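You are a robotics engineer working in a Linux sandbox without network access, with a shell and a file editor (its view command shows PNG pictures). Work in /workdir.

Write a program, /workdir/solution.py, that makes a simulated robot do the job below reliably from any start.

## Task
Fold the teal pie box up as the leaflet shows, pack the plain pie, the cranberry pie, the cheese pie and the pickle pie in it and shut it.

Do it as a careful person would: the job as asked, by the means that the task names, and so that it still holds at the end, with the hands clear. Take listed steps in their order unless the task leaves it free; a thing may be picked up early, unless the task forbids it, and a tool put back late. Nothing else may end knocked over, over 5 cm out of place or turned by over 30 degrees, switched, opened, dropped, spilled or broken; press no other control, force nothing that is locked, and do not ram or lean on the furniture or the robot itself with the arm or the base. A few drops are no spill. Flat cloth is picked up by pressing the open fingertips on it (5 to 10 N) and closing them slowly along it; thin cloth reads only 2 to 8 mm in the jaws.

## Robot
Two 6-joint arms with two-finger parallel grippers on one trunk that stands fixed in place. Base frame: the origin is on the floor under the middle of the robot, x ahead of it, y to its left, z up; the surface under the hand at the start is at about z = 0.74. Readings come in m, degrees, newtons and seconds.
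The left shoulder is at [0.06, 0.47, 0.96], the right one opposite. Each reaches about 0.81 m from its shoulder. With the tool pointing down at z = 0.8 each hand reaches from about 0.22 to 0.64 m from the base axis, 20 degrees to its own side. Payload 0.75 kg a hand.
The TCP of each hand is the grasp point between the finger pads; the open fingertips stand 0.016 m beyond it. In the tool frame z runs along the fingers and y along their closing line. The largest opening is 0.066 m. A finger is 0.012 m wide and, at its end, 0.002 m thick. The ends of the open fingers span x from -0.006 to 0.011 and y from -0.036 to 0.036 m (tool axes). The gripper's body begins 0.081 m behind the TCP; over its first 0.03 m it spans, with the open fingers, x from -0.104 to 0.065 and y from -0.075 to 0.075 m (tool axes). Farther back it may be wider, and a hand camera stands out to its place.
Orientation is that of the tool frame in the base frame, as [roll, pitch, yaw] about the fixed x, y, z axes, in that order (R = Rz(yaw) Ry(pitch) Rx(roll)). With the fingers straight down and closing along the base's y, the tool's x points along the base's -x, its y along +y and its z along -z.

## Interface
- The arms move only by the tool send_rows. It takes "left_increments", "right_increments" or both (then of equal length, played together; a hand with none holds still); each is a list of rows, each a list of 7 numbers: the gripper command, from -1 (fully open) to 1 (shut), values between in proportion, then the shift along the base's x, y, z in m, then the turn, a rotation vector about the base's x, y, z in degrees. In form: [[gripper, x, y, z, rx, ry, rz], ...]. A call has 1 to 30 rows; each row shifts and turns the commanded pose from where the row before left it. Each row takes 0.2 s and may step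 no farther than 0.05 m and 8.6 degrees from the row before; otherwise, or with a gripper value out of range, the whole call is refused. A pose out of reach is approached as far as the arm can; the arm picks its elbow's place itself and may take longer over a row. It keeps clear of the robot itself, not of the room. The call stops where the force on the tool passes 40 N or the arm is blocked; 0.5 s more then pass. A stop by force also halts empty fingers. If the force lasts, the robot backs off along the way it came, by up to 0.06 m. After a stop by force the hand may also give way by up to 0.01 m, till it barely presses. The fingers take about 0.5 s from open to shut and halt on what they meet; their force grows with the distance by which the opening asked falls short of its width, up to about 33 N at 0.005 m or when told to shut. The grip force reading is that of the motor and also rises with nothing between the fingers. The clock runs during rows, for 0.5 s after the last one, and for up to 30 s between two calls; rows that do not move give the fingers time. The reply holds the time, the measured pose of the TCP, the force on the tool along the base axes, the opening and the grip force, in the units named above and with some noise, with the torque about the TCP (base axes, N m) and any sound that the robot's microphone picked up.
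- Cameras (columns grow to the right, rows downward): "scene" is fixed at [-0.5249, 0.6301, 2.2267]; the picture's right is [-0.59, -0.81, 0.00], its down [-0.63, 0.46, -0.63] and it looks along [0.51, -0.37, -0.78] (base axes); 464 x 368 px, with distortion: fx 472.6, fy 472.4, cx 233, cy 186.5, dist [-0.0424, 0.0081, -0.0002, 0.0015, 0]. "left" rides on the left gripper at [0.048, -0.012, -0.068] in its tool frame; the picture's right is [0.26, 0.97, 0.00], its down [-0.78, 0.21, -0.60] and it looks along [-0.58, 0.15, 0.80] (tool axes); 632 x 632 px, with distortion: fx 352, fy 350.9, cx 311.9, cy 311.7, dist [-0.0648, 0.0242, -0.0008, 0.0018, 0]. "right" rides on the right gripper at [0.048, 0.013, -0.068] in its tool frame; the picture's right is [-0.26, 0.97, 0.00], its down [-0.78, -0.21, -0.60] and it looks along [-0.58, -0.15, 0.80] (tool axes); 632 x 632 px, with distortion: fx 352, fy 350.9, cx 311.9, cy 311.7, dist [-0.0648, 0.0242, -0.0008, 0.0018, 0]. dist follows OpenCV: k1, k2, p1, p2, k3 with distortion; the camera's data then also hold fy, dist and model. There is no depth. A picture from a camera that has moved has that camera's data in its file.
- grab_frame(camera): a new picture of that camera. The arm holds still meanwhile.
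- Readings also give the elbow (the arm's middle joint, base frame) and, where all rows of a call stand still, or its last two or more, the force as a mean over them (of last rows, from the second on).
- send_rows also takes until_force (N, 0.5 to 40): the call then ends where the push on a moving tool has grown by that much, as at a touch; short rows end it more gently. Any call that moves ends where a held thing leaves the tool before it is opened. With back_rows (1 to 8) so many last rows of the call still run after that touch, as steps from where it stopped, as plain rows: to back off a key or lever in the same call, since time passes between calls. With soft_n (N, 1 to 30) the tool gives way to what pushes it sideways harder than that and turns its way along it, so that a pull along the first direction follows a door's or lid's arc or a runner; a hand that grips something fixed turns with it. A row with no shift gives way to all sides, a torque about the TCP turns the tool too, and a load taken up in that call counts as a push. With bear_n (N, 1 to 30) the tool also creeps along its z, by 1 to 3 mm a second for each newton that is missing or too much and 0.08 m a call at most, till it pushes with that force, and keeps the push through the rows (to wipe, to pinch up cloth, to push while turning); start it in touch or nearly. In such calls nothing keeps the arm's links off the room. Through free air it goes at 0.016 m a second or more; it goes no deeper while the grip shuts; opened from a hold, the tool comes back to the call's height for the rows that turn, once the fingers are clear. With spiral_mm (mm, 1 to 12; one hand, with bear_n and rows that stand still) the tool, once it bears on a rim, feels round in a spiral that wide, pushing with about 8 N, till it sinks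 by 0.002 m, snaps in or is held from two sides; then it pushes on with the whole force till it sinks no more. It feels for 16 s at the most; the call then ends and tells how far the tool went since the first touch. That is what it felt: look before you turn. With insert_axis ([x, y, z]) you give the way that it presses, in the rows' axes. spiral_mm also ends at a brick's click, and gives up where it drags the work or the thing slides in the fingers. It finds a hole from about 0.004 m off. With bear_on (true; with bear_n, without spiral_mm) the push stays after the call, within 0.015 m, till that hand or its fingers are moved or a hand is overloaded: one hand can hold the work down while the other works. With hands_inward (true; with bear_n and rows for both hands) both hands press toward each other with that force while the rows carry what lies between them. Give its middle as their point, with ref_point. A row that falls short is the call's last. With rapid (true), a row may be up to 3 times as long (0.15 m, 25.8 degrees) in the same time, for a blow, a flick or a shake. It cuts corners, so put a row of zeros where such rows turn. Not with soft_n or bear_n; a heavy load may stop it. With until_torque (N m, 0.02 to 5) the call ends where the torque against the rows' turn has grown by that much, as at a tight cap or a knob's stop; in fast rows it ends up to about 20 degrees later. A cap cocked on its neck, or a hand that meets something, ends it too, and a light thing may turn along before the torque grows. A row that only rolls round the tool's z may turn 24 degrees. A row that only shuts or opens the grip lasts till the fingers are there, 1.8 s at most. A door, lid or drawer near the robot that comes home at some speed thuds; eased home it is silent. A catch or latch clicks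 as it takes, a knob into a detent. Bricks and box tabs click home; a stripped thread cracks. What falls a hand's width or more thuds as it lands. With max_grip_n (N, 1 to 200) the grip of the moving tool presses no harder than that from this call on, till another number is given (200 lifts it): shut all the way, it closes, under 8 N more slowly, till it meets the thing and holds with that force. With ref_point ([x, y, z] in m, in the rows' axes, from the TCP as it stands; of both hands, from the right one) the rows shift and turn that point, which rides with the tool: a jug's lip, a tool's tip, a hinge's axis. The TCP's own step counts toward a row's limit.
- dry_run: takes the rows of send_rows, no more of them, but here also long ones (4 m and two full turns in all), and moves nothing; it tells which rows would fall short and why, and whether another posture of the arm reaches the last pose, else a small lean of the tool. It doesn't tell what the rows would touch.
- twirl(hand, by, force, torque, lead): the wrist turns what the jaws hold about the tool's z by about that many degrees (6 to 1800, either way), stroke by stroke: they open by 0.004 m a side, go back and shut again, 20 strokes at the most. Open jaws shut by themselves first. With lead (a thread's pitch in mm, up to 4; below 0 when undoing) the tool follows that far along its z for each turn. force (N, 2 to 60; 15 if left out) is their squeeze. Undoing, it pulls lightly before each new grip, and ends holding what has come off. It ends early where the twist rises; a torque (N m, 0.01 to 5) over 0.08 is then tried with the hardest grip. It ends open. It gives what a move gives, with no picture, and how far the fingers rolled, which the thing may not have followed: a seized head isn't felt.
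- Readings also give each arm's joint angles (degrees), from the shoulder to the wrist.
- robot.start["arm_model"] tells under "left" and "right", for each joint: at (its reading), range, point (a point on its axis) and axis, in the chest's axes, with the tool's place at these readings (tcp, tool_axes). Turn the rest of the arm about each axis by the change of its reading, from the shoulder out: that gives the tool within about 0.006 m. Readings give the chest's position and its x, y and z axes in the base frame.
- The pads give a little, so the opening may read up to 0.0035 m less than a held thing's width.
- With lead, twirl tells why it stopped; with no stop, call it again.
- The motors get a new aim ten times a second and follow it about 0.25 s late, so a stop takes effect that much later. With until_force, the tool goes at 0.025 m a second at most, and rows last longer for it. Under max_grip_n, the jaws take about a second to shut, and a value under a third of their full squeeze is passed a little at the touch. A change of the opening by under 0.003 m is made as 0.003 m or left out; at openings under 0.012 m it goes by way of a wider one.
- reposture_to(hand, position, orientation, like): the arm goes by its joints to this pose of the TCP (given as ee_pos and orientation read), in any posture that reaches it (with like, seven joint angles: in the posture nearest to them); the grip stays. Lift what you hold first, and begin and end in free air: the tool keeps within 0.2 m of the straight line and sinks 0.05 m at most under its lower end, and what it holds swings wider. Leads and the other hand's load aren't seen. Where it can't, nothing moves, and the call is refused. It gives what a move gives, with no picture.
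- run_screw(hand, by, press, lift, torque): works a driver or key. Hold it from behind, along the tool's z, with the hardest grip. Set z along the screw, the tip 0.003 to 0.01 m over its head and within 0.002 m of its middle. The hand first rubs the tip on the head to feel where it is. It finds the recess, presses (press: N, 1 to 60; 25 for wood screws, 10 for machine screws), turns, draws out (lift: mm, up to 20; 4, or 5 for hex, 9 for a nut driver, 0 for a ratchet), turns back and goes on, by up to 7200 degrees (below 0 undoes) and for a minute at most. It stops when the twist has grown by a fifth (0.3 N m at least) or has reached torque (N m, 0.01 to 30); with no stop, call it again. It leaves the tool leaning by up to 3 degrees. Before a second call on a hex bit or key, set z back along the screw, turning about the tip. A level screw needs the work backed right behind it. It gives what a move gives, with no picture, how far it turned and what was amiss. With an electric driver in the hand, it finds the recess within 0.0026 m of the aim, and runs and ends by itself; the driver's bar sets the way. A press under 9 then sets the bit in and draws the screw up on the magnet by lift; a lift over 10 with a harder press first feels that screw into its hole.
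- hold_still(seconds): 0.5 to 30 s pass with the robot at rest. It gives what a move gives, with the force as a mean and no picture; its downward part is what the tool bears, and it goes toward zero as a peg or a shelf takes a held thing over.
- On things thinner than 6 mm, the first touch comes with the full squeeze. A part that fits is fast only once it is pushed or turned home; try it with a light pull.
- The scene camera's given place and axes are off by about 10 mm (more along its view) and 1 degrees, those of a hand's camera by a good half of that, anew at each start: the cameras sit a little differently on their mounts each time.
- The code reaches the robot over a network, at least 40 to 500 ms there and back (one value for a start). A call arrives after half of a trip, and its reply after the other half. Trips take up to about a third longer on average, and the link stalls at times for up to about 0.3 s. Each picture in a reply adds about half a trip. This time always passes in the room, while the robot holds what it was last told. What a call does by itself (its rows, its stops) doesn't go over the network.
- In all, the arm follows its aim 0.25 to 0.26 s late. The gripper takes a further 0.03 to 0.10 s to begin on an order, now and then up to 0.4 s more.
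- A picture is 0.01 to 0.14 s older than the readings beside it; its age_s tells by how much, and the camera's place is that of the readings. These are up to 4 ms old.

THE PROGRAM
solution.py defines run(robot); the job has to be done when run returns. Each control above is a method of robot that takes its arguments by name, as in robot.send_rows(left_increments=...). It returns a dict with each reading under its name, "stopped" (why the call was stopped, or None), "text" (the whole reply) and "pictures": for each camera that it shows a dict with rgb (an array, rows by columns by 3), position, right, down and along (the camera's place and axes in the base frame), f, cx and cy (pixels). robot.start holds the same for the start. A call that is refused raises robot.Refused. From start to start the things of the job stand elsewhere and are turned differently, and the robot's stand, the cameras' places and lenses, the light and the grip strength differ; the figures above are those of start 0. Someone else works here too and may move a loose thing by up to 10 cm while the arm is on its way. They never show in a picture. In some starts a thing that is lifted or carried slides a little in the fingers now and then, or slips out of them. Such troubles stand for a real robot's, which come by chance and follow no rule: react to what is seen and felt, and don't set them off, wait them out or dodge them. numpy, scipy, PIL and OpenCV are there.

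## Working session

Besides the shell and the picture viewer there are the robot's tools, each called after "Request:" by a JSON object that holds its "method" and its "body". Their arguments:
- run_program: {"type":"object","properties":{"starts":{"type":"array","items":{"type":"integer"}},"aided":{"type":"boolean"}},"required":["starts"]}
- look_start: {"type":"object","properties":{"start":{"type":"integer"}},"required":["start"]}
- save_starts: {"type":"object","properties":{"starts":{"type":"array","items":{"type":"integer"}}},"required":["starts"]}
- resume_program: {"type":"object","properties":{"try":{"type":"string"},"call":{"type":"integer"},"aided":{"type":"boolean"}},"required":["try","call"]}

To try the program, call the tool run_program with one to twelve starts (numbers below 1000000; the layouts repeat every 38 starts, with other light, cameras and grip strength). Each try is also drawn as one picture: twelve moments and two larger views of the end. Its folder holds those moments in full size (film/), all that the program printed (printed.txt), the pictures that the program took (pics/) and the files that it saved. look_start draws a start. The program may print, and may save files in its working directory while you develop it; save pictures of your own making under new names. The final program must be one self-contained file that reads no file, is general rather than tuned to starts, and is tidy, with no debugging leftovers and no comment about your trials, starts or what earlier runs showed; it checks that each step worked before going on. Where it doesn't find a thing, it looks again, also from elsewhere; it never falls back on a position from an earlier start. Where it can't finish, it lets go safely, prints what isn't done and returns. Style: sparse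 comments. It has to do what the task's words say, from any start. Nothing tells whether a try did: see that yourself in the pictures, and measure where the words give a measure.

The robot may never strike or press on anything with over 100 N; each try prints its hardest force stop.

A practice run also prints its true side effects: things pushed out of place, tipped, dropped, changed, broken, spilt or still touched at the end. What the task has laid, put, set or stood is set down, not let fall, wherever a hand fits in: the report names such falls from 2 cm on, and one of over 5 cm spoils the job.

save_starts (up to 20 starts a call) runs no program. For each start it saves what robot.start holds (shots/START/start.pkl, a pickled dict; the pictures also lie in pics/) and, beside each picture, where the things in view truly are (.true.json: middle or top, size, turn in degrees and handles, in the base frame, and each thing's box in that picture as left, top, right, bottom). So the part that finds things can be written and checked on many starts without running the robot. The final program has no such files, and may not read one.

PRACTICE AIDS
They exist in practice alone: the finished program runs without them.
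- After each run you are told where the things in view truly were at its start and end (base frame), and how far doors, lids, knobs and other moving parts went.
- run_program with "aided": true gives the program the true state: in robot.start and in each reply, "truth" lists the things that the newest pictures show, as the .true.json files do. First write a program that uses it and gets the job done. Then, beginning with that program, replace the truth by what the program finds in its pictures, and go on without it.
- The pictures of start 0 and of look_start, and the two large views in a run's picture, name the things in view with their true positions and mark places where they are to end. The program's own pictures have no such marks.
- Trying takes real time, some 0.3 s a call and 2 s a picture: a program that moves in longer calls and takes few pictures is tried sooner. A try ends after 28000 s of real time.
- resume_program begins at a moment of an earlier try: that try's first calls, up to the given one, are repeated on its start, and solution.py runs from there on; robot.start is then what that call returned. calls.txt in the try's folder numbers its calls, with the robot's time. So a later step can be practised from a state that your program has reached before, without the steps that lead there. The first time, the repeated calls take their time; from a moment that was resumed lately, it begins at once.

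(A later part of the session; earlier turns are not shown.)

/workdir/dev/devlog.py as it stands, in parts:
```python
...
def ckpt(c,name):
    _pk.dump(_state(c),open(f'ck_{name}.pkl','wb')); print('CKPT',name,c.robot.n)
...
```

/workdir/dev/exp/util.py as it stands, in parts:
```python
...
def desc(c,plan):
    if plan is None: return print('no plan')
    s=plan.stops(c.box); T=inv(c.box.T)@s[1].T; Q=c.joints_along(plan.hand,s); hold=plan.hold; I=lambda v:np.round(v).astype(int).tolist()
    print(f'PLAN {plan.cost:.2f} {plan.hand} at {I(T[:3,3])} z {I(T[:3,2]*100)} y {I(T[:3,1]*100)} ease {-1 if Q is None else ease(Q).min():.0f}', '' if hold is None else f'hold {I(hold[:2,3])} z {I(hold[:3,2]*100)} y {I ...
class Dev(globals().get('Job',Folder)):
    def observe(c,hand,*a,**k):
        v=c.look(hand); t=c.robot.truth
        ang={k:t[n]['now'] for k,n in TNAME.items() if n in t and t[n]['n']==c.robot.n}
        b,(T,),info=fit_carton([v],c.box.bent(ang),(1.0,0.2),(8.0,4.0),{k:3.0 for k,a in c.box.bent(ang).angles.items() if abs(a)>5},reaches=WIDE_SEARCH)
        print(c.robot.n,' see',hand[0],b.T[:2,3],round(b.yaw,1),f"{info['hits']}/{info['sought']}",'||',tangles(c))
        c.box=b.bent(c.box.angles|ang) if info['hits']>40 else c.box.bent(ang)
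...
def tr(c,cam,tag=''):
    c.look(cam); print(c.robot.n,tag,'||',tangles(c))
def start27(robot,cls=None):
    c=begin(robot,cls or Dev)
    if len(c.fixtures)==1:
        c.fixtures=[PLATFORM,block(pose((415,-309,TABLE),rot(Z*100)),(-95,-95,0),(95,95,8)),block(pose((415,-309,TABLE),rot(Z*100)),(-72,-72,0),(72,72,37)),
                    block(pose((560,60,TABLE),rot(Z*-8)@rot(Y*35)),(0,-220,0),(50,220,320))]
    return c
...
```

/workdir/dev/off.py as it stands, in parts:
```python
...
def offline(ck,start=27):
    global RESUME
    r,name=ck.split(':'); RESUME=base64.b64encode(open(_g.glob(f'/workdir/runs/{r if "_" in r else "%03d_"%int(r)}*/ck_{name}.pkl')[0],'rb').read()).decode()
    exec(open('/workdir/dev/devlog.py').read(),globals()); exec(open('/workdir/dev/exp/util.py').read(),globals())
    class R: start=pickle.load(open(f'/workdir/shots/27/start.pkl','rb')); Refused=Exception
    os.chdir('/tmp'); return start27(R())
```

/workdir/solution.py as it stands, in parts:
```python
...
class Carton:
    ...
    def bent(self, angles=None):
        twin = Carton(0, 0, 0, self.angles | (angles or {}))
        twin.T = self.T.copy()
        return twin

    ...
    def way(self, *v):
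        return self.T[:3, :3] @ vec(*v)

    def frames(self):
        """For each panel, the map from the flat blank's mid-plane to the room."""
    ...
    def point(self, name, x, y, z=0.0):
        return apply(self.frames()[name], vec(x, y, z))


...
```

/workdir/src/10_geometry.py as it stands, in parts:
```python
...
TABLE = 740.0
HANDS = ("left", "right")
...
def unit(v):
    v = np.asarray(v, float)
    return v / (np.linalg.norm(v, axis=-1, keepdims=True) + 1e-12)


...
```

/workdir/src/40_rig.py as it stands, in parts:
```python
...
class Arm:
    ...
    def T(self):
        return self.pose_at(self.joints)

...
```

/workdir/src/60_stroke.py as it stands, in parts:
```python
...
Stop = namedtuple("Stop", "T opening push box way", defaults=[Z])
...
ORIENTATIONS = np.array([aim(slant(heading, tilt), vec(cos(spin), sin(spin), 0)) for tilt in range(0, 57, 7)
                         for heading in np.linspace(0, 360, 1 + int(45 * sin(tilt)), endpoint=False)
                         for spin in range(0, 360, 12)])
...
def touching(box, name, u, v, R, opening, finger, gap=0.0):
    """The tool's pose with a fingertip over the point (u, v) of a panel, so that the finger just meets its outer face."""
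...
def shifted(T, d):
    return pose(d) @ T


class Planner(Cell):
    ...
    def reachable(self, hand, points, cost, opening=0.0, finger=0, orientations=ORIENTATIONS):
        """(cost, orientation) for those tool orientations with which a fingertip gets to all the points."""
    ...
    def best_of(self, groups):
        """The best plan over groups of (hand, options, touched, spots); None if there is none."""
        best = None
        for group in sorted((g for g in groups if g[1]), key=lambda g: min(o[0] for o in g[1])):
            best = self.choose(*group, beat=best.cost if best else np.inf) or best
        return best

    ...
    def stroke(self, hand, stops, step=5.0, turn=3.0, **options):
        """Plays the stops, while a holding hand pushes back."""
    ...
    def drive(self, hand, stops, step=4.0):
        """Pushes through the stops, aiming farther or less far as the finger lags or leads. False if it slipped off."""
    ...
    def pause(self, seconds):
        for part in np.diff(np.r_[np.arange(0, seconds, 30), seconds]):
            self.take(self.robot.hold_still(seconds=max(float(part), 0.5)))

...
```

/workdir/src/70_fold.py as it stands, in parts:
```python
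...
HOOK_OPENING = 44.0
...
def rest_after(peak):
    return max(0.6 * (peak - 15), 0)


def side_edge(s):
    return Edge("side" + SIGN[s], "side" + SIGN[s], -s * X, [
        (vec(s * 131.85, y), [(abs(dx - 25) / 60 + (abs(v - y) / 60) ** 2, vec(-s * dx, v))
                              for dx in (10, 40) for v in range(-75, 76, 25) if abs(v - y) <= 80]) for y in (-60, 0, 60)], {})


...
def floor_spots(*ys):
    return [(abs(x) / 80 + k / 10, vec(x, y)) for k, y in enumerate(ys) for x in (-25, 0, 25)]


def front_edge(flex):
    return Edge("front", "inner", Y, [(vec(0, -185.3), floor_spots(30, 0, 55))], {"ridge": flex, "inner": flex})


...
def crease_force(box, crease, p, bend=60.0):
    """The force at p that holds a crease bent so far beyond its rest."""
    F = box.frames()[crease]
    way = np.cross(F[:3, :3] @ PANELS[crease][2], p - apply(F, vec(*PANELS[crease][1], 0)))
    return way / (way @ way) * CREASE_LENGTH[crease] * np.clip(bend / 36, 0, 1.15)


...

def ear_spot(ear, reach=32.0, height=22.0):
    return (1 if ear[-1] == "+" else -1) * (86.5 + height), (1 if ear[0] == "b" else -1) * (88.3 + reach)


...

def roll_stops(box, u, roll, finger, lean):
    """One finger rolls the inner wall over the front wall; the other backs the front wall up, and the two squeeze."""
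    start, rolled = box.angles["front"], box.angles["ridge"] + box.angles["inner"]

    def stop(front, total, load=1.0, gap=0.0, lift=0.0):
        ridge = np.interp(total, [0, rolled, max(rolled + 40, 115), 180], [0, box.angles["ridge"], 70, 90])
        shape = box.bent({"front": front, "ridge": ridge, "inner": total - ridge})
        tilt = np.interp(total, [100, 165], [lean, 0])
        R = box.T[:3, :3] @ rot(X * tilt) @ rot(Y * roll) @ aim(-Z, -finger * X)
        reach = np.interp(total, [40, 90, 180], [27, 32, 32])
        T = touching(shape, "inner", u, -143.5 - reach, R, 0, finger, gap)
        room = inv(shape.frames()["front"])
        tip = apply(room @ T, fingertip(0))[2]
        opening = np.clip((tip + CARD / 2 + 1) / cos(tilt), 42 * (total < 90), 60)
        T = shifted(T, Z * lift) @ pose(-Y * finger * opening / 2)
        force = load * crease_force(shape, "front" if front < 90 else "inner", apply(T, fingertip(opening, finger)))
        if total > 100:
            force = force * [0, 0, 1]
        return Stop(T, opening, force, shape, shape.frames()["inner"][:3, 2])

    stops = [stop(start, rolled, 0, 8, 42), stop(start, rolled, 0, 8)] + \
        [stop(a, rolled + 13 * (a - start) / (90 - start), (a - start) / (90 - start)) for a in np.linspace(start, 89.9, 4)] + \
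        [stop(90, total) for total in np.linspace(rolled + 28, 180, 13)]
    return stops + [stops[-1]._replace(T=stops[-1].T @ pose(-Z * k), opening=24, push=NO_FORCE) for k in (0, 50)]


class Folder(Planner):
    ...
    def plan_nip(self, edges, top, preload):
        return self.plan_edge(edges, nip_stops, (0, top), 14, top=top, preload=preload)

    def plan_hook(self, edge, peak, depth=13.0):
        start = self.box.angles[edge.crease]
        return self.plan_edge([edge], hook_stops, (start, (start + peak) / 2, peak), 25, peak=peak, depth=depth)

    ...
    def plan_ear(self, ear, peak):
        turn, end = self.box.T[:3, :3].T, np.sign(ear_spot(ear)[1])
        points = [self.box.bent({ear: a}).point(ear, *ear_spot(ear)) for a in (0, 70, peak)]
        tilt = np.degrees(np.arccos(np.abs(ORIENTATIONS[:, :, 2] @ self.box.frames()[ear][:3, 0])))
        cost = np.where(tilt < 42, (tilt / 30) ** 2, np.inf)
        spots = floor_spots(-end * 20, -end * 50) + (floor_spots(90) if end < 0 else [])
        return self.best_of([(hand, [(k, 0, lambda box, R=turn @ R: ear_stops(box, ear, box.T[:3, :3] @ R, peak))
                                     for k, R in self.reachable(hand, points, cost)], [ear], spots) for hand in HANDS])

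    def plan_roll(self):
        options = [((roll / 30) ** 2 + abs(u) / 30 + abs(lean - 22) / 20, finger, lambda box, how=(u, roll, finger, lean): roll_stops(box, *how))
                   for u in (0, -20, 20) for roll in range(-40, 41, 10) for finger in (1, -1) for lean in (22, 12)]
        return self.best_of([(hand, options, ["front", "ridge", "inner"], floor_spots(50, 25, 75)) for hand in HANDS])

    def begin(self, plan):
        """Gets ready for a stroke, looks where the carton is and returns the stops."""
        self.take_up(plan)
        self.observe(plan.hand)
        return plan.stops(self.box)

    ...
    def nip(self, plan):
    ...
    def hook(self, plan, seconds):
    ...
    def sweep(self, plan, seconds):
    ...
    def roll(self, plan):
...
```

```bash
cd /workdir && cat dev/exp/util.py dev/exp/e2.py dev/devlog.py dev/build.py dev/lib.py dev/off.py dev/p.sh
```

```text
import time as _t
def lagof(c,h): return inv(c.box.T)[:3,:3]@c[h].lag
def desc(c,plan):
    if plan is None: return print('no plan')
    s=plan.stops(c.box); T=inv(c.box.T)@s[1].T; Q=c.joints_along(plan.hand,s); hold=plan.hold; I=lambda v:np.round(v).astype(int).tolist()
    print(f'PLAN {plan.cost:.2f} {plan.hand} at {I(T[:3,3])} z {I(T[:3,2]*100)} y {I(T[:3,1]*100)} ease {-1 if Q is None else ease(Q).min():.0f}', '' if hold is None else f'hold {I(hold[:2,3])} z {I(hold[:3,2]*100)} y {I(hold[:2,1]*100)}')
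class Dev(globals().get('Job',Folder)):
    def observe(c,hand,*a,**k):
        v=c.look(hand); t=c.robot.truth
        ang={k:t[n]['now'] for k,n in TNAME.items() if n in t and t[n]['n']==c.robot.n}
        b,(T,),info=fit_carton([v],c.box.bent(ang),(1.0,0.2),(8.0,4.0),{k:3.0 for k,a in c.box.bent(ang).angles.items() if abs(a)>5},reaches=WIDE_SEARCH)
        print(c.robot.n,' see',hand[0],b.T[:2,3],round(b.yaw,1),f"{info['hits']}/{info['sought']}",'||',tangles(c))
        c.box=b.bent(c.box.angles|ang) if info['hits']>40 else c.box.bent(ang)
    verbose=True
    def trace(c,hand,tag=''):
        if c.verbose: tr(c,hand,f'  {tag} lag {lagof(c,hand)} F {np.linalg.norm(c[hand].force):.0f}')
    def take_up(c,plan): desc(c,plan); super().take_up(plan)
def tr(c,cam,tag=''):
    c.look(cam); print(c.robot.n,tag,'||',tangles(c))
def start27(robot,cls=None):
    c=begin(robot,cls or Dev)
    if len(c.fixtures)==1:
        c.fixtures=[PLATFORM,block(pose((415,-309,TABLE),rot(Z*100)),(-95,-95,0),(95,95,8)),block(pose((415,-309,TABLE),rot(Z*100)),(-72,-72,0),(72,72,37)),
                    block(pose((560,60,TABLE),rot(Z*-8)@rot(Y*35)),(0,-220,0),(50,220,320))]
    return c
def low(c,h,q=None):
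    P=apply(inv(c.box.T)@(c[h].T if q is None else c[h].pose_at(q)),finger_points(c[h].opening)); return P[P[:,2].argmin()]
def run(robot):
    c=start27(robot)
    for s in (1,-1):
        c.hook(c.plan_hook(side_edge(s),155),10)
    ckpt(c,'sides'); c.verbose=False
    for ear in ('fear-','fear+'):
        c.sweep(c.plan_ear(ear,128),3)
        if c.box.angles[ear]<55: return
    ckpt(c,'ears')
    c.nip(c.plan_nip([front_edge(26)],20,7)); ckpt(c,'nip')
    if c.box.point('inner',0,-185.3)[2]<TABLE+7: return
    c.hook(c.plan_hook(front_edge(7),90),3); ckpt(c,'hook')
    if c.box.angles['front']<30: return
    c.verbose=True
    c.roll(c.plan_roll()); ckpt(c,'roll'); print(c.heard)
import pickle as _pk, base64 as _b64
np.set_printoptions(precision=1, suppress=True, linewidth=200)
class Logged:
    def __init__(s, robot):
        s.robot, s.start, s.Refused, s.f, s.n, s.truth, s.note = robot, robot.start, robot.Refused, open('log.pkl', 'wb'), 0, {}, None
        s.put('start', {}, robot.start)
    def put(s, name, kw, r):
        for t in r.get('truth', []) or []: s.truth[t['name'].replace('teal pie box ', '')] = dict(t, n=s.n)
        r = dict(r); r['pictures'] = {k: dict(c, rgb=cv2.imencode('.png', c['rgb'])[1].ravel()) for k, c in r.get('pictures', {}).items()}
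        _pk.dump(dict(name=name, kw=kw, reply=r, n=s.n, note=s.note() if s.note else None), s.f); s.f.flush()
    def __getattr__(s, name):
        def call(**kw):
            r = getattr(s.robot, name)(**kw); s.n += 1; s.put(name, kw, r); return r
        return call
def _state(c):
    d={k:v for k,v in c.__dict__.items() if k not in ('robot','arms','box')}
    d['arms']={h:dict(c[h].__dict__) for h in HANDS}; d['box']=None if c.box is None else (c.box.T,dict(c.box.angles)); d['n']=c.robot.n; d['truth']=c.robot.truth
    return d
def ckpt(c,name):
    _pk.dump(_state(c),open(f'ck_{name}.pkl','wb')); print('CKPT',name,c.robot.n)
def begin(robot,cls=None):
    robot=Logged(robot); c=(cls or Cell)(robot)
    if RESUME:
        d=_pk.loads(_b64.b64decode(RESUME)); robot.n=d.pop('n'); robot.truth=d.pop('truth')
        for h,a in d.pop('arms').items(): c[h].__dict__.update(a)
        T,ang=d.pop('box'); c.box=Carton(0,0,0,ang); c.box.T=T; c.__dict__.update(d)
    robot.note=lambda:dict(box=None if c.box is None else (c.box.T.copy(),dict(c.box.angles)),**{h:dict(errors=c[h].errors,mount=c[h].mount,aimed=c[h].aimed,command=c[h].command) for h in HANDS})
    return c
TNAME={'side-':'left side','side+':'right side','fear-':'left front ear','fear+':'right front ear','bear-':'left back ear','bear+':'right back ear','front':'front wall','ridge':'wall top','inner':'inner wall','back':'back wall','lid':'lid','wing-':'left lid wing','wing+':'right lid wing','flap':'lid flap'}
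_LAST={}
def tangles(c):
    """only what changed"""
    t=c.robot.truth; n=c.robot.n
    b=t.get('teal pie box'); now={k:round(t[v]['now']) for k,v in TNAME.items() if v in t and t[v]['n']==n}
    if b and b['n']==n: now['box']=f"{b['centre'][0]*1000:.0f},{b['centre'][1]*1000:.0f},{b['yaw']:.0f}{'/%d'%b['tilt'] if b['tilt'] else ''}"
    out=' '.join(f'{k}={v}' for k,v in now.items() if _LAST.get(k,0)!=v); _LAST.update(now); return out
FING={}
def show(c,tag,cam=None):
    if cam: c.look(cam)
    s=' | '.join(f"{h[0]} tip {apply(inv(c.box.T),c[h].tip(FING.get(h,0)))} lag {inv(c.box.T)[:3,:3]@apply(c[h].goal-c[h].T,Z*TIP_Z)} F {inv(c.box.T)[:3,:3]@c[h].force}" for h in HANDS if np.abs(c[h].aimed-PARK).max()>1)
    print(c.robot.n,tag,s,'||',tangles(c) if cam else '')
"""build.py [EXP [RUN:CKPT]]"""
import sys, glob, base64, pickle
parts=[open(f).read() for f in sorted(glob.glob('/workdir/src/*.py'))]
if len(sys.argv)>1:
    res=''
    if len(sys.argv)>2:
        r,name=sys.argv[2].split(':'); f=glob.glob(f'/workdir/runs/{r if "_" in r else "%03d_"%int(r)}*/ck_{name}.pkl')[0]; b=open(f,'rb').read(); res=base64.b64encode(b).decode()
        print('resume',f,'call',pickle.loads(b)['n'])
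    parts.append(f'RESUME="{res}"\n'+open('/workdir/dev/devlog.py').read()); parts.append(open('/workdir/dev/exp/util.py').read()); parts.append(open(f'/workdir/dev/exp/{sys.argv[1]}.py').read())
open('/workdir/solution.py','w').write('\n\n'.join(p.rstrip('\n')+'\n' for p in parts))
compile(open('/workdir/solution.py').read(),'solution.py','exec')
import glob as _g, pickle, json, sys, os
for _f in sorted(_g.glob('/workdir/src/*.py')): exec(compile(open(_f).read(),_f,'exec'))
np.set_printoptions(precision=2,suppress=True,linewidth=170)
def lastrun(k=-1): return sorted(_g.glob('/workdir/runs/*'),key=lambda s:int(os.path.basename(s).split('_')[0]))[k]
def rundir(n): return _g.glob(f'/workdir/runs/{int(n):03d}_*')[0]
def loadlog(d):
    out=[]
    with open(d+'/log.pkl','rb') as f:
        while True:
            try: out.append(pickle.load(f))
            except EOFError: break
    for e in out:
        for c in e['reply'].get('pictures',{}).values():
            if c['rgb'].ndim==1: c['rgb']=cv2.imdecode(c['rgb'],1)
    return out
def truth_of(s):
    T={}
    for cam in ['left','scene','right']:
        for t in json.load(open(f'/workdir/shots/{s}/pics/000_{cam}.true.json'))['things']: T[t['name']]=t
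    return T
def rd(r,h): return pose(np.array(r[h+'_ee_pos'])*1000,Rotation.from_euler('xyz',r[h+'_orientation'],degrees=True).as_matrix())
def draw(view,carton,T=None,tag=''):
    T=view.T if T is None else T
    im=view.rgb[...,::-1].copy(); P,u,n,o,free=visible_edges(view,T,np.array(list(carton.frames().values())))
    for a,f in zip(u,free): cv2.circle(im,tuple(np.round(a*8).astype(int)),8,(0,0,255) if f else (0,255,255),-1,cv2.LINE_AA,3)
    im[view.hidden>0]=im[view.hidden>0]*0.7+[50,0,0]
    cv2.putText(im,str(tag),(5,im.shape[0]-10),0,0.8,(0,255,255),2)
    return im
def montage(ims,cols,w,name='m'):
    ims=[cv2.resize(i,(w,int(w*i.shape[0]/i.shape[1])),interpolation=cv2.INTER_AREA if w<i.shape[1] else cv2.INTER_CUBIC) for i in ims]
    H=max(i.shape[0] for i in ims); ims=[np.pad(i,((0,H-i.shape[0]),(0,0),(0,0))) for i in ims]
    while len(ims)%cols: ims.append(np.zeros_like(ims[0]))
    cv2.imwrite(f'/workdir/view/{name}.png',np.vstack([np.hstack(ims[i:i+cols]) for i in range(0,len(ims),cols)]))
TP=np.load('/workdir/dev/truepose.npy')*[1000,1000,180/np.pi]
TNAME={'side-':'left side','side+':'right side','fear-':'left front ear','fear+':'right front ear','bear-':'left back ear','bear+':'right back ear','front':'front wall','ridge':'wall top','inner':'inner wall','back':'back wall','lid':'lid','wing-':'left lid wing','wing+':'right lid wing','flap':'lid flap'}
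def views_of(run,which=None):
    """(n, camera, view with the model's pose, truth dict so far, note)"""
    last,truth=None,{}
    for e in loadlog(rundir(run) if not isinstance(run,str) else run):
        r=e['reply']
        for t in r.get('truth',[]) or []: truth[t['name'].replace('teal pie box ','')]=dict(t,n=e['n'])
        if 'left_ee_pos' in r: last=r
        if e['name']=='grab_frame' and (which is None or e['n'] in which):
            h=e['kw']['camera']; v=View(r['pictures'][h])
            if h in HANDS: A=Arm(h,last); A.errors=e['note'][h]['errors']; v.T=A.T@e['note'][h]['mount']; v.arm=A
            for g in HANDS:
                A=Arm(g,last); A.errors=e['note'][g]['errors']; A.cover(v,g==h)
            yield e['n'],h,v,dict(truth),e['note']
def tang(truth): return {k:truth[n]['now'] for k,n in TNAME.items() if n in truth}
"""offline planning test: loads a checkpoint without a robot"""
exec(open('/workdir/dev/lib.py').read())
import base64,time
def offline(ck,start=27):
    global RESUME
    r,name=ck.split(':'); RESUME=base64.b64encode(open(_g.glob(f'/workdir/runs/{r if "_" in r else "%03d_"%int(r)}*/ck_{name}.pkl')[0],'rb').read()).decode()
    exec(open('/workdir/dev/devlog.py').read(),globals()); exec(open('/workdir/dev/exp/util.py').read(),globals())
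    class R: start=pickle.load(open(f'/workdir/shots/27/start.pkl','rb')); Refused=Exception
    os.chdir('/tmp'); return start27(R())
#!/bin/bash
d=$(ls -d /workdir/runs/* | sort | tail -1); [ -n "$1" ] && d=$(ls -d /workdir/runs/$(printf %03d $((10#$1)))_* | head -1)
sed -e 's/  */ /g' -e 's/\. / /g' -e 's/\.\]/]/g' -e 's/\[ /[/g' -e 's/ 741\] yaw/]/' -e 's/\.0 tilt 0//' $d/printed.txt | cut -c1-230
```

View /workdir/view/leaf.png

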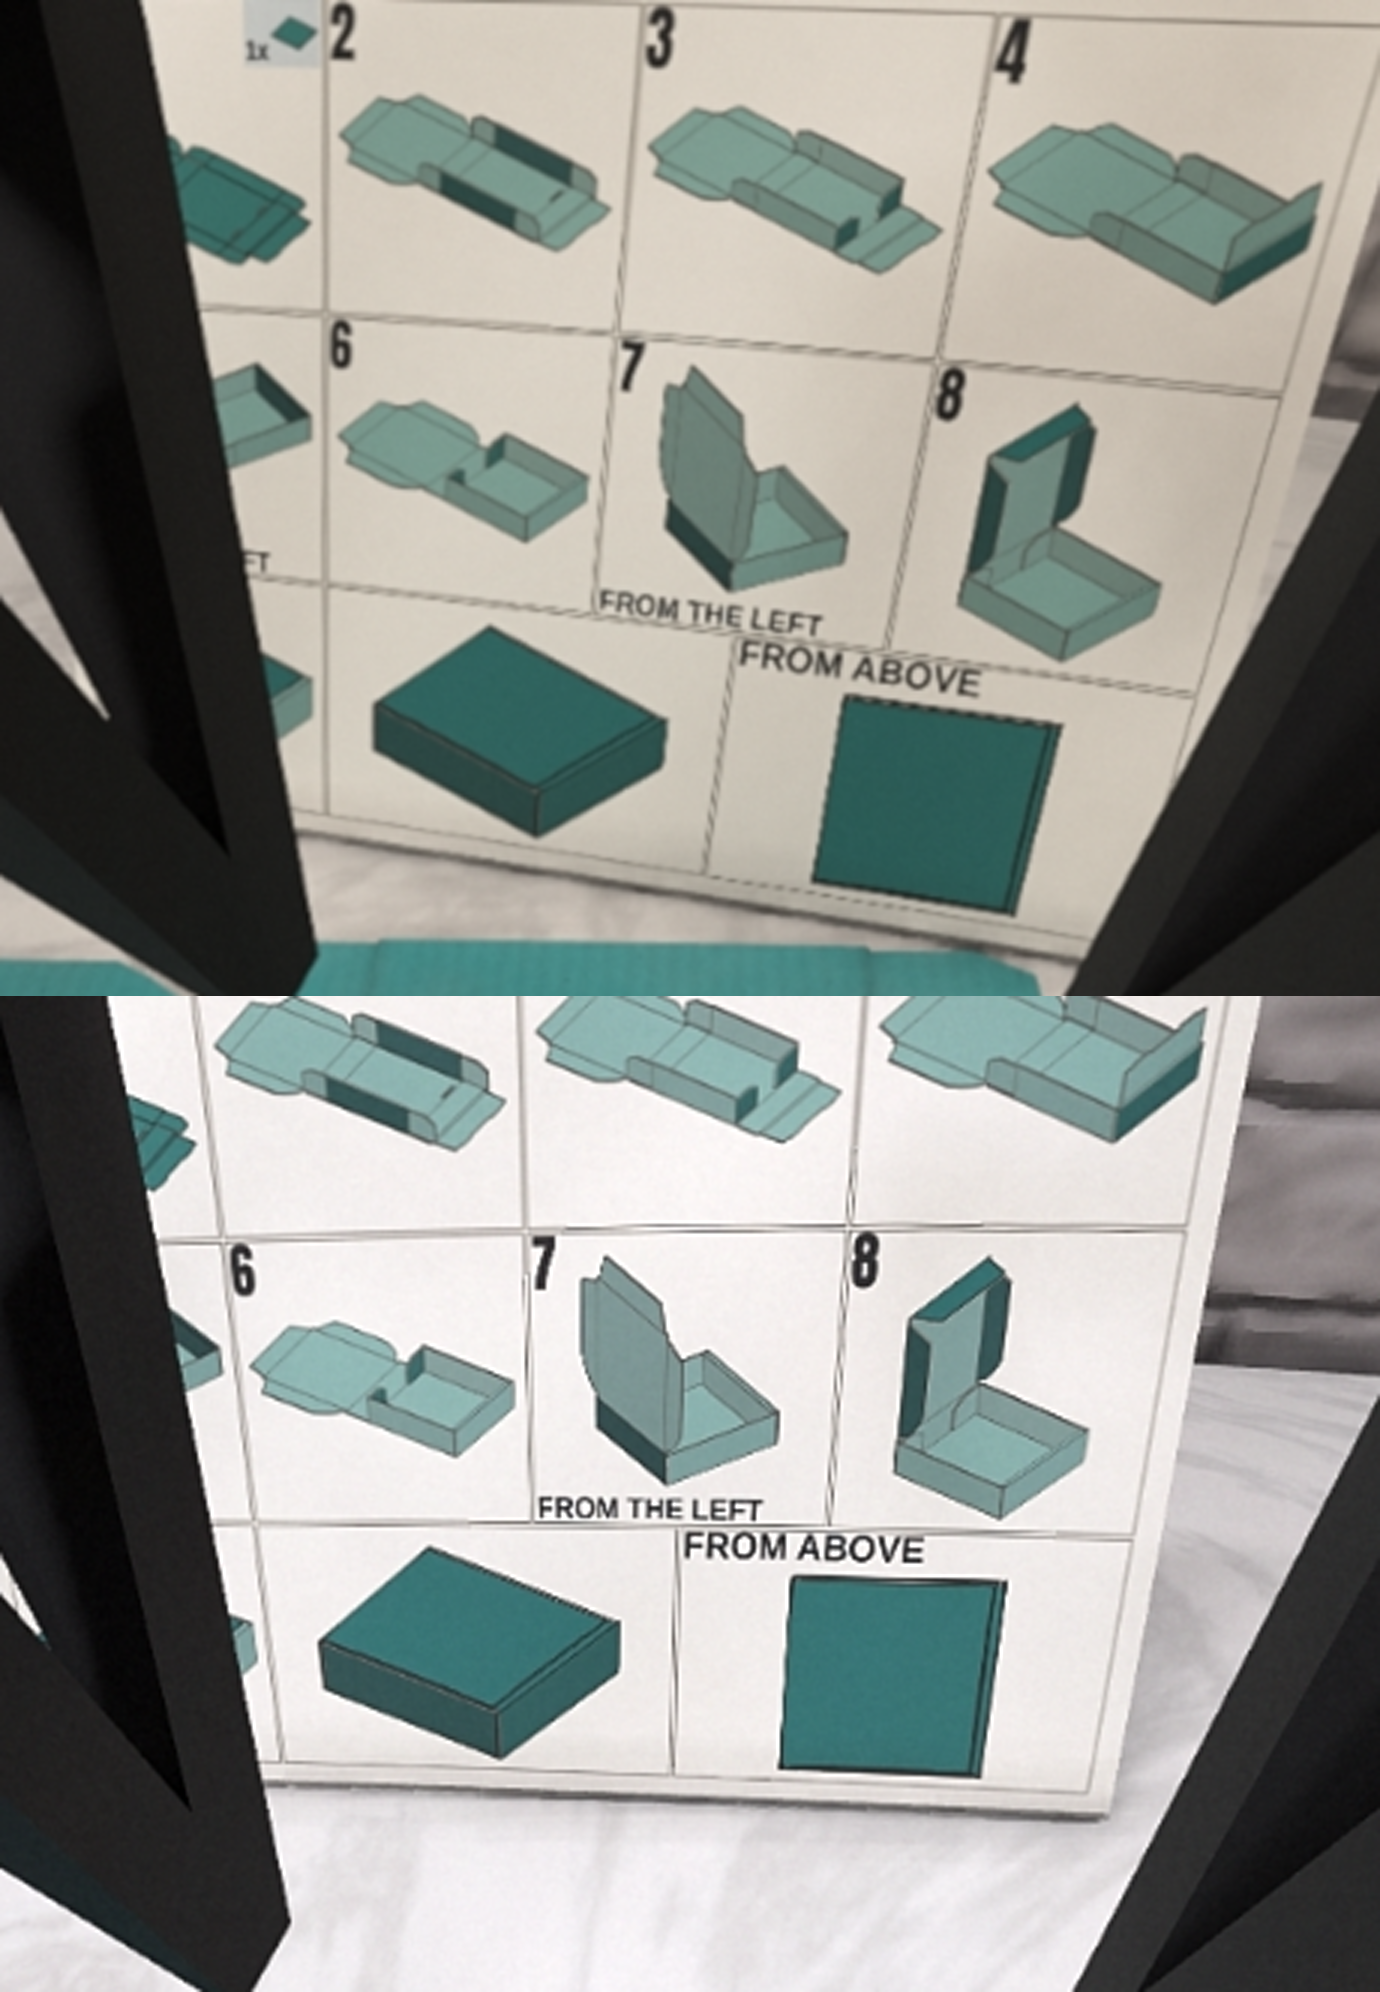

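```bash
cd /workdir && python3 - <<'E'
s=open('src/70_fold.py').read()
s=s.replace("return max(0.6 * (peak - 15), 0)","return max(0.6 * (peak - 15), 0.7 * peak - 18, 0)")
open('src/70_fold.py','w').write(s)
E
cat > dev/exp/e2.py <<'E'
def run(robot):
    c=start27(robot); c.verbose=False
    for s in (1,-1):
        p=c.plan_hook(side_edge(s),139); st=c.begin(p); c.stroke(p.hand,st[1:2])
        c.drive(p.hand,st[2:-4]+st[-5:-4]); tr(c,p.hand,'peak'); c.pause(90); tr(c,p.hand,'held')
        last=[x._replace(T=shifted(x.T,c.box.way(s*0,0,0))) for x in st[-4:]]
        c.stroke(p.hand,last,step=7); c.box=st[-1].box; c.observe(p.hand)
    c.observe('left'); c.observe('right')
    ckpt(c,'sides')
    for ear in ('fear-','fear+'):
        c.sweep(c.plan_ear(ear,128),3)
        if c.box.angles[ear]<55: return
    ckpt(c,'ears')
    c.nip(c.plan_nip([front_edge(26)],20,7)); ckpt(c,'nip')
    if c.box.point('inner',0,-185.3)[2]<TABLE+7: return
    c.hook(c.plan_hook(front_edge(7),90),3); ckpt(c,'hook')
    if c.box.angles['front']<30: return
    c.verbose=True
    c.roll(c.plan_roll()); ckpt(c,'roll'); print(c.heard)
E
python3 dev/build.py e2 34:pinch
```

```text
resume /workdir/runs/034_start27/ck_pinch.pkl call 227
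```

Request:
{"method": "resume_program", "body": {"try": "34_start27", "call": 227, "aided": true}}

```text
refused: try: one of 026_start27, 027_start27, 028_start27, 029_start27, 030_start27, 031_start27, 032_start27, 033_start27, 034_start27, 035_start27, 036_start27, 037_start27
```

Request:
{"method": "resume_program", "body": {"try": "034_start27", "call": 227, "aided": true}}

```text
start 27: the program crashed; ended at 885 s after 55 calls; force stops 1, the hardest at 40 N; side effects: pie box left front ear is still touched; picture: runs/038_start27/film.png
truly, at the start (base frame, m): teal pie box middle [0.365, 0.06, 0.741], turned -12.0 degrees; plain pie middle [0.466, -0.345, 0.76], turned 100.0 degrees; teal pie box inside top [0.366, 0.062, 0.743], turned -12.0 degrees; cranberry pie middle [0.45, -0.258, 0.76], turned 140.0 degrees; cheese pie middle [0.379, -0.36, 0.76], turned -180.0 degrees; pickle pie middle [0.363, -0.274, 0.76], turned -140.0 degrees; teal pie box left front ear middle [0.235, -0.032, 0.741], turned to -0.0 degrees (shut 90.0, open 0.0); teal pie box left side middle [0.258, 0.082, 0.741], turned to 0.0 degrees (shut 90.0, open 0.0); teal pie box front wall middle [0.342, -0.052, 0.741], turned to -0.0 degrees (shut 90.0, open 0.0); teal pie box wall top middle [0.337, -0.077, 0.741], turned to 0.0 degrees (shut 90.0, open 0.0); teal pie box inner wall middle [0.332, -0.102, 0.741], turned to 0.0 degrees (shut 90.0, open 0.0); pie tray middle [0.415, -0.309, 0.744], turned 100.0 degrees; teal pie box right front ear middle [0.449, -0.076, 0.741], turned to -0.0 degrees (shut 90.0, open 0.0); teal pie box left back ear middle [0.281, 0.194, 0.741], turned to 0.0 degrees (shut 90.0, open 0.0); teal pie box right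 side middle [0.472, 0.039, 0.741], turned to 0.0 degrees (shut 90.0, open 0.0); teal pie box back wall middle [0.388, 0.172, 0.741], turned to -0.0 degrees (shut 90.0, open 0.0)
truly, at the end (base frame, m): teal pie box middle [0.431, 0.08, 0.742], turned 5.0 degrees; plain pie middle [0.466, -0.345, 0.76], turned 100.0 degrees; teal pie box inside top [0.431, 0.082, 0.744], turned 5.0 degrees; cranberry pie middle [0.45, -0.258, 0.76], turned 140.0 degrees; cheese pie middle [0.379, -0.36, 0.76], turned -180.0 degrees; pickle pie middle [0.363, -0.274, 0.76], turned -140.0 degrees; teal pie box left front ear middle [0.362, -0.042, 0.765], turned to 14.1 degrees (shut 90.0, open 0.0); teal pie box back wall middle [0.421, 0.194, 0.741], turned to 0.3 degrees (shut 90.0, open 0.0); teal pie box left back ear middle [0.331, 0.185, 0.764], turned to -9.0 degrees (shut 90.0, open 0.0); teal pie box left side middle [0.345, 0.072, 0.765], turned to 90.2 degrees (shut 90.0, open 0.0); teal pie box front wall middle [0.441, -0.034, 0.742], turned to -1.6 degrees (shut 90.0, open 0.0); teal pie box wall top middle [0.444, -0.06, 0.742], turned to 0.5 degrees (shut 90.0, open 0.0); teal pie box inner wall middle [0.446, -0.085, 0.742], turned to 1.4 degrees (shut 90.0, open 0.0); teal pie box right back ear middle [0.512, 0.201, 0.763], turned to -1.4 degrees (shut 90.0, open 0.0); teal pie box right side middle [0.521, 0.088, 0.764], turned to 80.1 degrees (shut 90.0, open 0.0); teal pie box lid middle [0.412, 0.302, 0.741], turned to 0.0 degrees (shut 90.0, open 0.0)
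truly, parts that move: teal pie box left front ear turns from 90 (shut) to 0 (open) degrees: -0 at the start, -21.6 to 14.1 on the way, 14.1 at the end; teal pie box left side turns from 90 (shut) to 0 (open) degrees: 0 at the start, 0 to 143.5 on the way, 90.2 at the end; teal pie box front wall turns from 90 (shut) to 0 (open) degrees: -0 at the start, -1.8 to 0.5 on the way, -1.6 at the end; teal pie box wall top turns from 90 (shut) to 0 (open) degrees: 0 at the start, -0.2 to 0.5 on the way, 0.5 at the end; teal pie box inner wall turns from 90 (shut) to 0 (open) degrees: 0 at the start, 0 to 1.4 on the way, 1.4 at the end; teal pie box right front ear turns from 90 (shut) to 0 (open) degrees: -0 at the start, -1.4 to -0 on the way, -1.3 at the end; teal pie box left back ear turns from 90 (shut) to 0 (open) degrees: 0 at the start, -21.2 to 0 on the way, -9 at the end; teal pie box right side turns from 90 (shut) to 0 (open) degrees: 0 at the start, 0 to 134.9 on the way, 80.1 at the end
PLAN 1.89 left at [88, 68, 53] z [-30, -20, -93] y [-95, 8, 29] ease 7 hold [-12, 42] z [14, 57, -81] y [97, -24]
234  see l [401.8  56.1] -1.5 151/161 || side-=76 side+=74 bear-=-1 box=402,54,-2
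244 peak || side+=135 fear+=-1 bear+=-1 box=402,53,-2
248 held || side+=134 box=401,53,-1
250  see l [400.6  55.6] -1.4 203/215 || side+=80
PLAN 1.21 left at [-91, -61, 57] z [47, 1, -88] y [88, 11, 47] ease 24 hold [11, -80] z [-11, 39, -91] y [96, 28]
256  see l [402.5  53.3] -0.9 154/169 || fear-=7 inner=1
266 peak || side-=140 fear-=-12 bear-=-10 box=401,52,-1
270 held || side-=144 fear-=-22 bear-=-21 box=402,51,-1
272  see l [403.   51.7] -0.7 137/145 || side-=86 fear-=-2 bear-=-9
273  see l [403.1  51.5] -0.7 136/145 || 
274  see r [400.5  52.3] -0.8 41/42 || 
CKPT sides 274
PLAN 0.59 right at [-114, -121, 38] z [12, 0, -99] y [39, 92, 5] ease 25 hold [-3, 90] z [0, 0, -100] y [1, -100]
281  see r [402.   54.6] -0.9 73/76 || 
Traceback (most recent call last):
  File "solution.py", line 1595, in run
    c.sweep(c.plan_ear(ear,128),3)
    ~~~~~~~^^^^^^^^^^^^^^^^^^^^^^^
  File "solution.py", line 1485, in sweep
    self.stroke(plan.hand, stops[:-4])
    ~~~~~~~~~~~^^^^^^^^^^^^^^^^^^^^^^^
  File "solution.py", line 1167, in stroke
    self.play(tracks, **options)
    ~~~~~~~~~^^^^^^^^^^^^^^^^^^^
  File "solution.py", line 771, in play
    self.take(self.robot.send_rows(**rows, **options))
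    ~~~~~~~~~^^^^^^^^^^^^^^^^^^^^^^^^^^^^^^^^^^^^^^^^^
  File "solution.py", line 759, in take
    raise Trouble(f"the move was stopped: {reply['stopped']}")
<run_path>.Trouble: the move was stopped: stopped in row 30 (right hand): the force on the tool passed its limit at 40 N (the readings are from after the stop); the commanded pose is now the measured one
```

```bash
cd /workdir && ls runs/038_start27 runs/038_start27/film | head -40; tail -12 runs/038_start27/calls.txt | cut -c1-200; cat dev/an10.py
```

```text
runs/038_start27:
calls.txt
ck_sides.pkl
film
film.png
log.pkl
pics
printed.txt
solution.py

runs/038_start27/film:
00_592s.png
01_624s.png
02_624s.png
03_658s.png
04_719s.png
05_719s.png
06_758s.png
07_758s.png
08_820s.png
09_867s.png
10_867s.png
11_885s.png
271 854.5 s send_rows
272 854.6 s grab_frame
273 855.0 s grab_frame
274 855.4 s grab_frame
275 860.3 s send_rows
276 867.1 s send_rows
277 868.9 s send_rows
278 873.0 s send_rows
279 874.3 s send_rows
280 877.6 s send_rows
281 877.7 s grab_frame
282 884.7 s send_rows
exec(open('/workdir/dev/lib.py').read())
L=loadlog(rundir(sys.argv[1])); h=sys.argv[2]; a,b=int(sys.argv[3]),int(sys.argv[4])
np.set_printoptions(precision=1)
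for e in L:
    if not a<=e['n']<=b or e['name']!='send_rows': continue
    r=e['reply']; nt=e['note']; A=Arm(h,r); A.errors=nt[h]['errors']
    J=jacobian(h,A.joints); W=np.r_[A.force,np.array(r[h+'_moment'])*1000]
    print(e['n'],'aim-q',nt[h]['aimed']-A.joints,'cmd-q',nt[h]['command']-A.joints,'F',A.force,'tau',J.T@W/1000)
print(A.joints)
```

View /workdir/runs/038_start27/film.png

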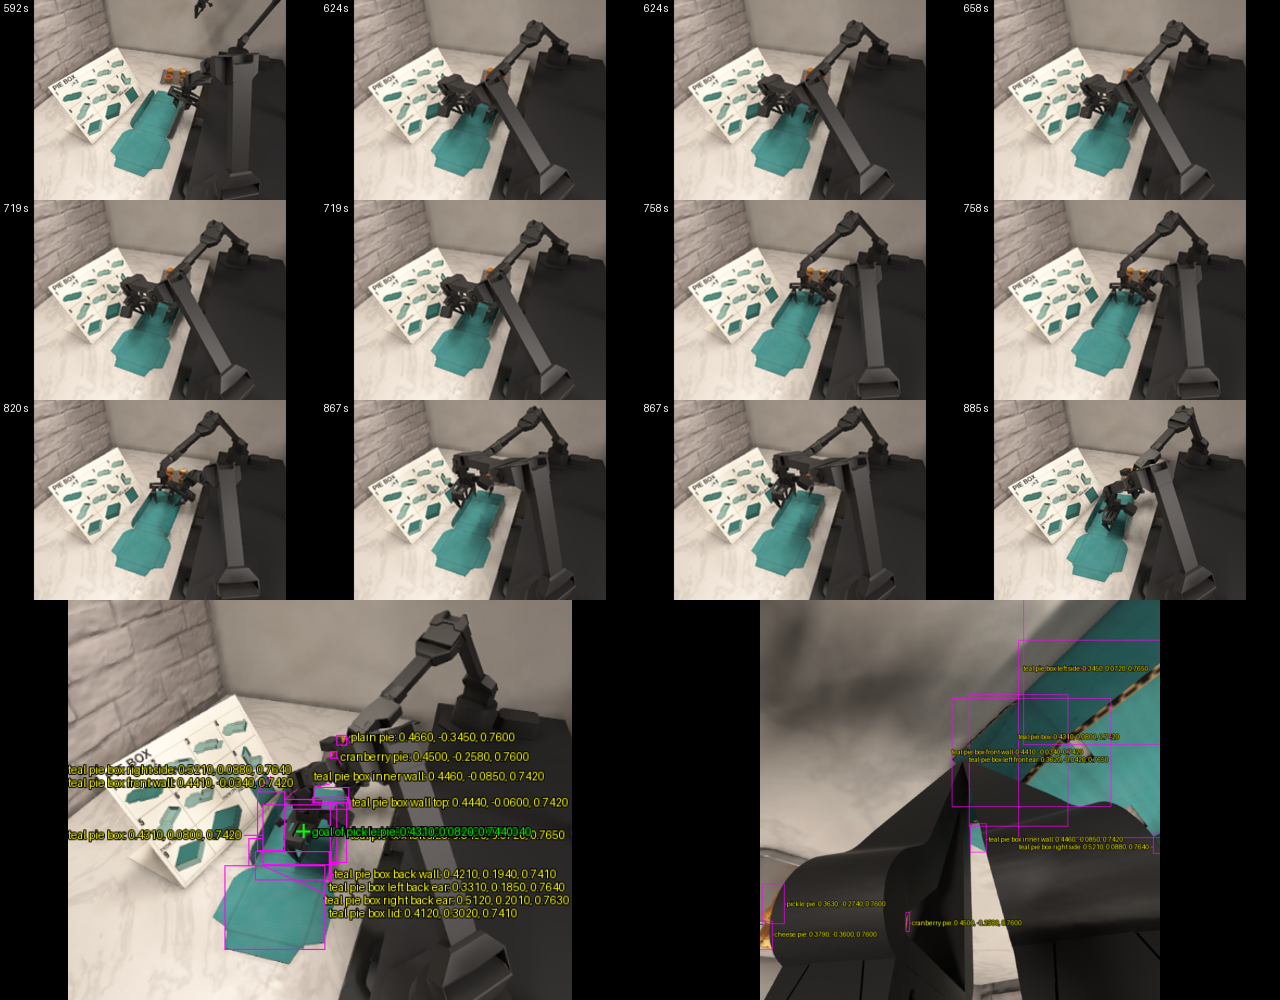

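```bash
cd /workdir && python3 - <<'E'
s=open('src/70_fold.py').read()
a=s.index("def ear_spot("); b=s.index("def roll_stops(")
s=s[:a]+'''def ear_spot(ear, reach=40.0, height=15.0):
    return (1 if ear[-1] == "+" else -1) * (86.5 + height), (1 if ear[0] == "b" else -1) * (88.3 + reach)


def ear_cost(box, ear, finger):
    """The fingertip has to meet an ear first: a push high up tips the side in and jams the ear on the floor."""
    ribs = np.array([(x, finger * y, -1) for x in (0.206, -0.362) for y in (0, 0.425)])
    normals = np.array([box.bent({ear: a}).frames()[ear][:3, 2] for a in (0, 35)])
    overhang = np.einsum("nij,rj,ki->nrk", ORIENTATIONS, ribs, normals).max((1, 2))
    facing = -finger * ORIENTATIONS[:, :, 1] @ normals[0]
    tilt = np.degrees(np.arccos(-ORIENTATIONS[:, 2, 2]))
    return np.where((overhang < 0.06) & (facing > 0.6) & (tilt < 43), (tilt / 40) ** 2 + 4 * np.maximum(overhang + 0.05, 0), np.inf)


def ear_stops(box, ear, R, finger, peak):
    """A finger sweeps an ear round its upright crease."""
    start, rest = box.angles[ear], rest_after(peak)
    up = unit(Z - R[:, 2])

    def stop(angle, load, gap=0.0, lift=0.0):
        shape = box.bent({ear: angle})
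        push = load * crease_force(shape, ear, shape.point(ear, *ear_spot(ear)))
        return Stop(shifted(touching(shape, ear, *ear_spot(ear), R, HOOK_OPENING, finger, gap), up * lift), HOOK_OPENING, push, shape)

    return [stop(start, 0, 12, 50), stop(start, 0, 12)] + [stop(a, a > start) for a in np.linspace(start, peak, 9)] + \\
        [stop((2 * peak + rest) / 3, 0.5), stop((peak + 2 * rest) / 3, 0), stop(rest, 0, 7), stop(rest, 0, 7, 50)]


'''+s[b:]
a=s.index("        tilt = np.degrees(np.arccos(np.abs(ORIENTATIONS[:, :, 2] @"); b=s.index("    def plan_roll")
s=s[:a]+'''        spots = floor_spots(-end * 20, -end * 50) + (floor_spots(90) if end < 0 else [])
        return self.best_of([(hand, [(k, finger, lambda box, R=turn @ R, finger=finger: ear_stops(box, ear, box.T[:3, :3] @ R, finger, peak))
                                     for finger in (1, -1) for k, R in self.reachable(
                                         hand, points, ear_cost(self.box, ear, finger), HOOK_OPENING, finger)], [ear], spots)
                             for hand in HANDS])

'''+s[b:]
open('src/70_fold.py','w').write(s)
E
cat > /tmp/t.py <<'E'
exec(open('/workdir/dev/off.py').read())
c=offline('38:sides'); print(c.box.angles)
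for ear in ('fear-','fear+','bear-','bear+'):
    t=time.time(); p=c.plan_ear(ear,128); desc(c,p); print(time.time()-t)
E
python3 /tmp/t.py
```

```text
{'front': 0.5, 'ridge': 0.4, 'inner': 1.0, 'back': 0.0, 'lid': -0.0, 'flap': np.float64(0.0006658524204865058), 'side+': 80.2, 'fear+': -1.3, 'bear+': -1.4, 'wing+': 0.0, 'side-': 85.7, 'fear-': -2.3, 'bear-': -9.0, 'wing-': 0.1}
PLAN 0.78 right at [-88, -120, 36] z [20, 13, -97] y [-92, -31, -23] ease 19 hold [-3, 90] z [0, 0, -100] y [1, -100]
1.3902537822723389
PLAN 1.36 right at [86, -138, 32] z [-22, 28, -93] y [97, 12, -19] ease 11 hold [-3, 90] z [0, 0, -100] y [1, -100]
0.7723088264465332
PLAN 1.02 left at [-92, 122, 36] z [24, 0, -97] y [-93, 29, -23] ease 16 hold [-1, -25] z [10, 39, -91] y [97, -25]
1.0949597358703613
PLAN 1.11 left at [85, 138, 32] z [-21, -29, -93] y [-98, 9, 19] ease 21 hold [-1, -25] z [10, 39, -91] y [97, -25]
1.1852903366088867
```

```bash
cd /workdir && cat > dev/exp/e2.py <<'E'
def run(robot):
    c=start27(robot); c.verbose=True
    for ear in ('fear-','fear+'):
        c.sweep(c.plan_ear(ear,132),3)
        if c.box.angles[ear]<55: return
    ckpt(c,'ears'); c.verbose=False
    c.nip(c.plan_nip([front_edge(26)],20,7)); ckpt(c,'nip')
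    if c.box.point('inner',0,-185.3)[2]<TABLE+7: return
    c.hook(c.plan_hook(front_edge(7),90),3); ckpt(c,'hook')
    if c.box.angles['front']<30: return
    c.verbose=True
    c.roll(c.plan_roll()); ckpt(c,'roll'); print(c.heard)
E
python3 dev/build.py e2 38:sides
```

```text
resume /workdir/runs/038_start27/ck_sides.pkl call 274
```

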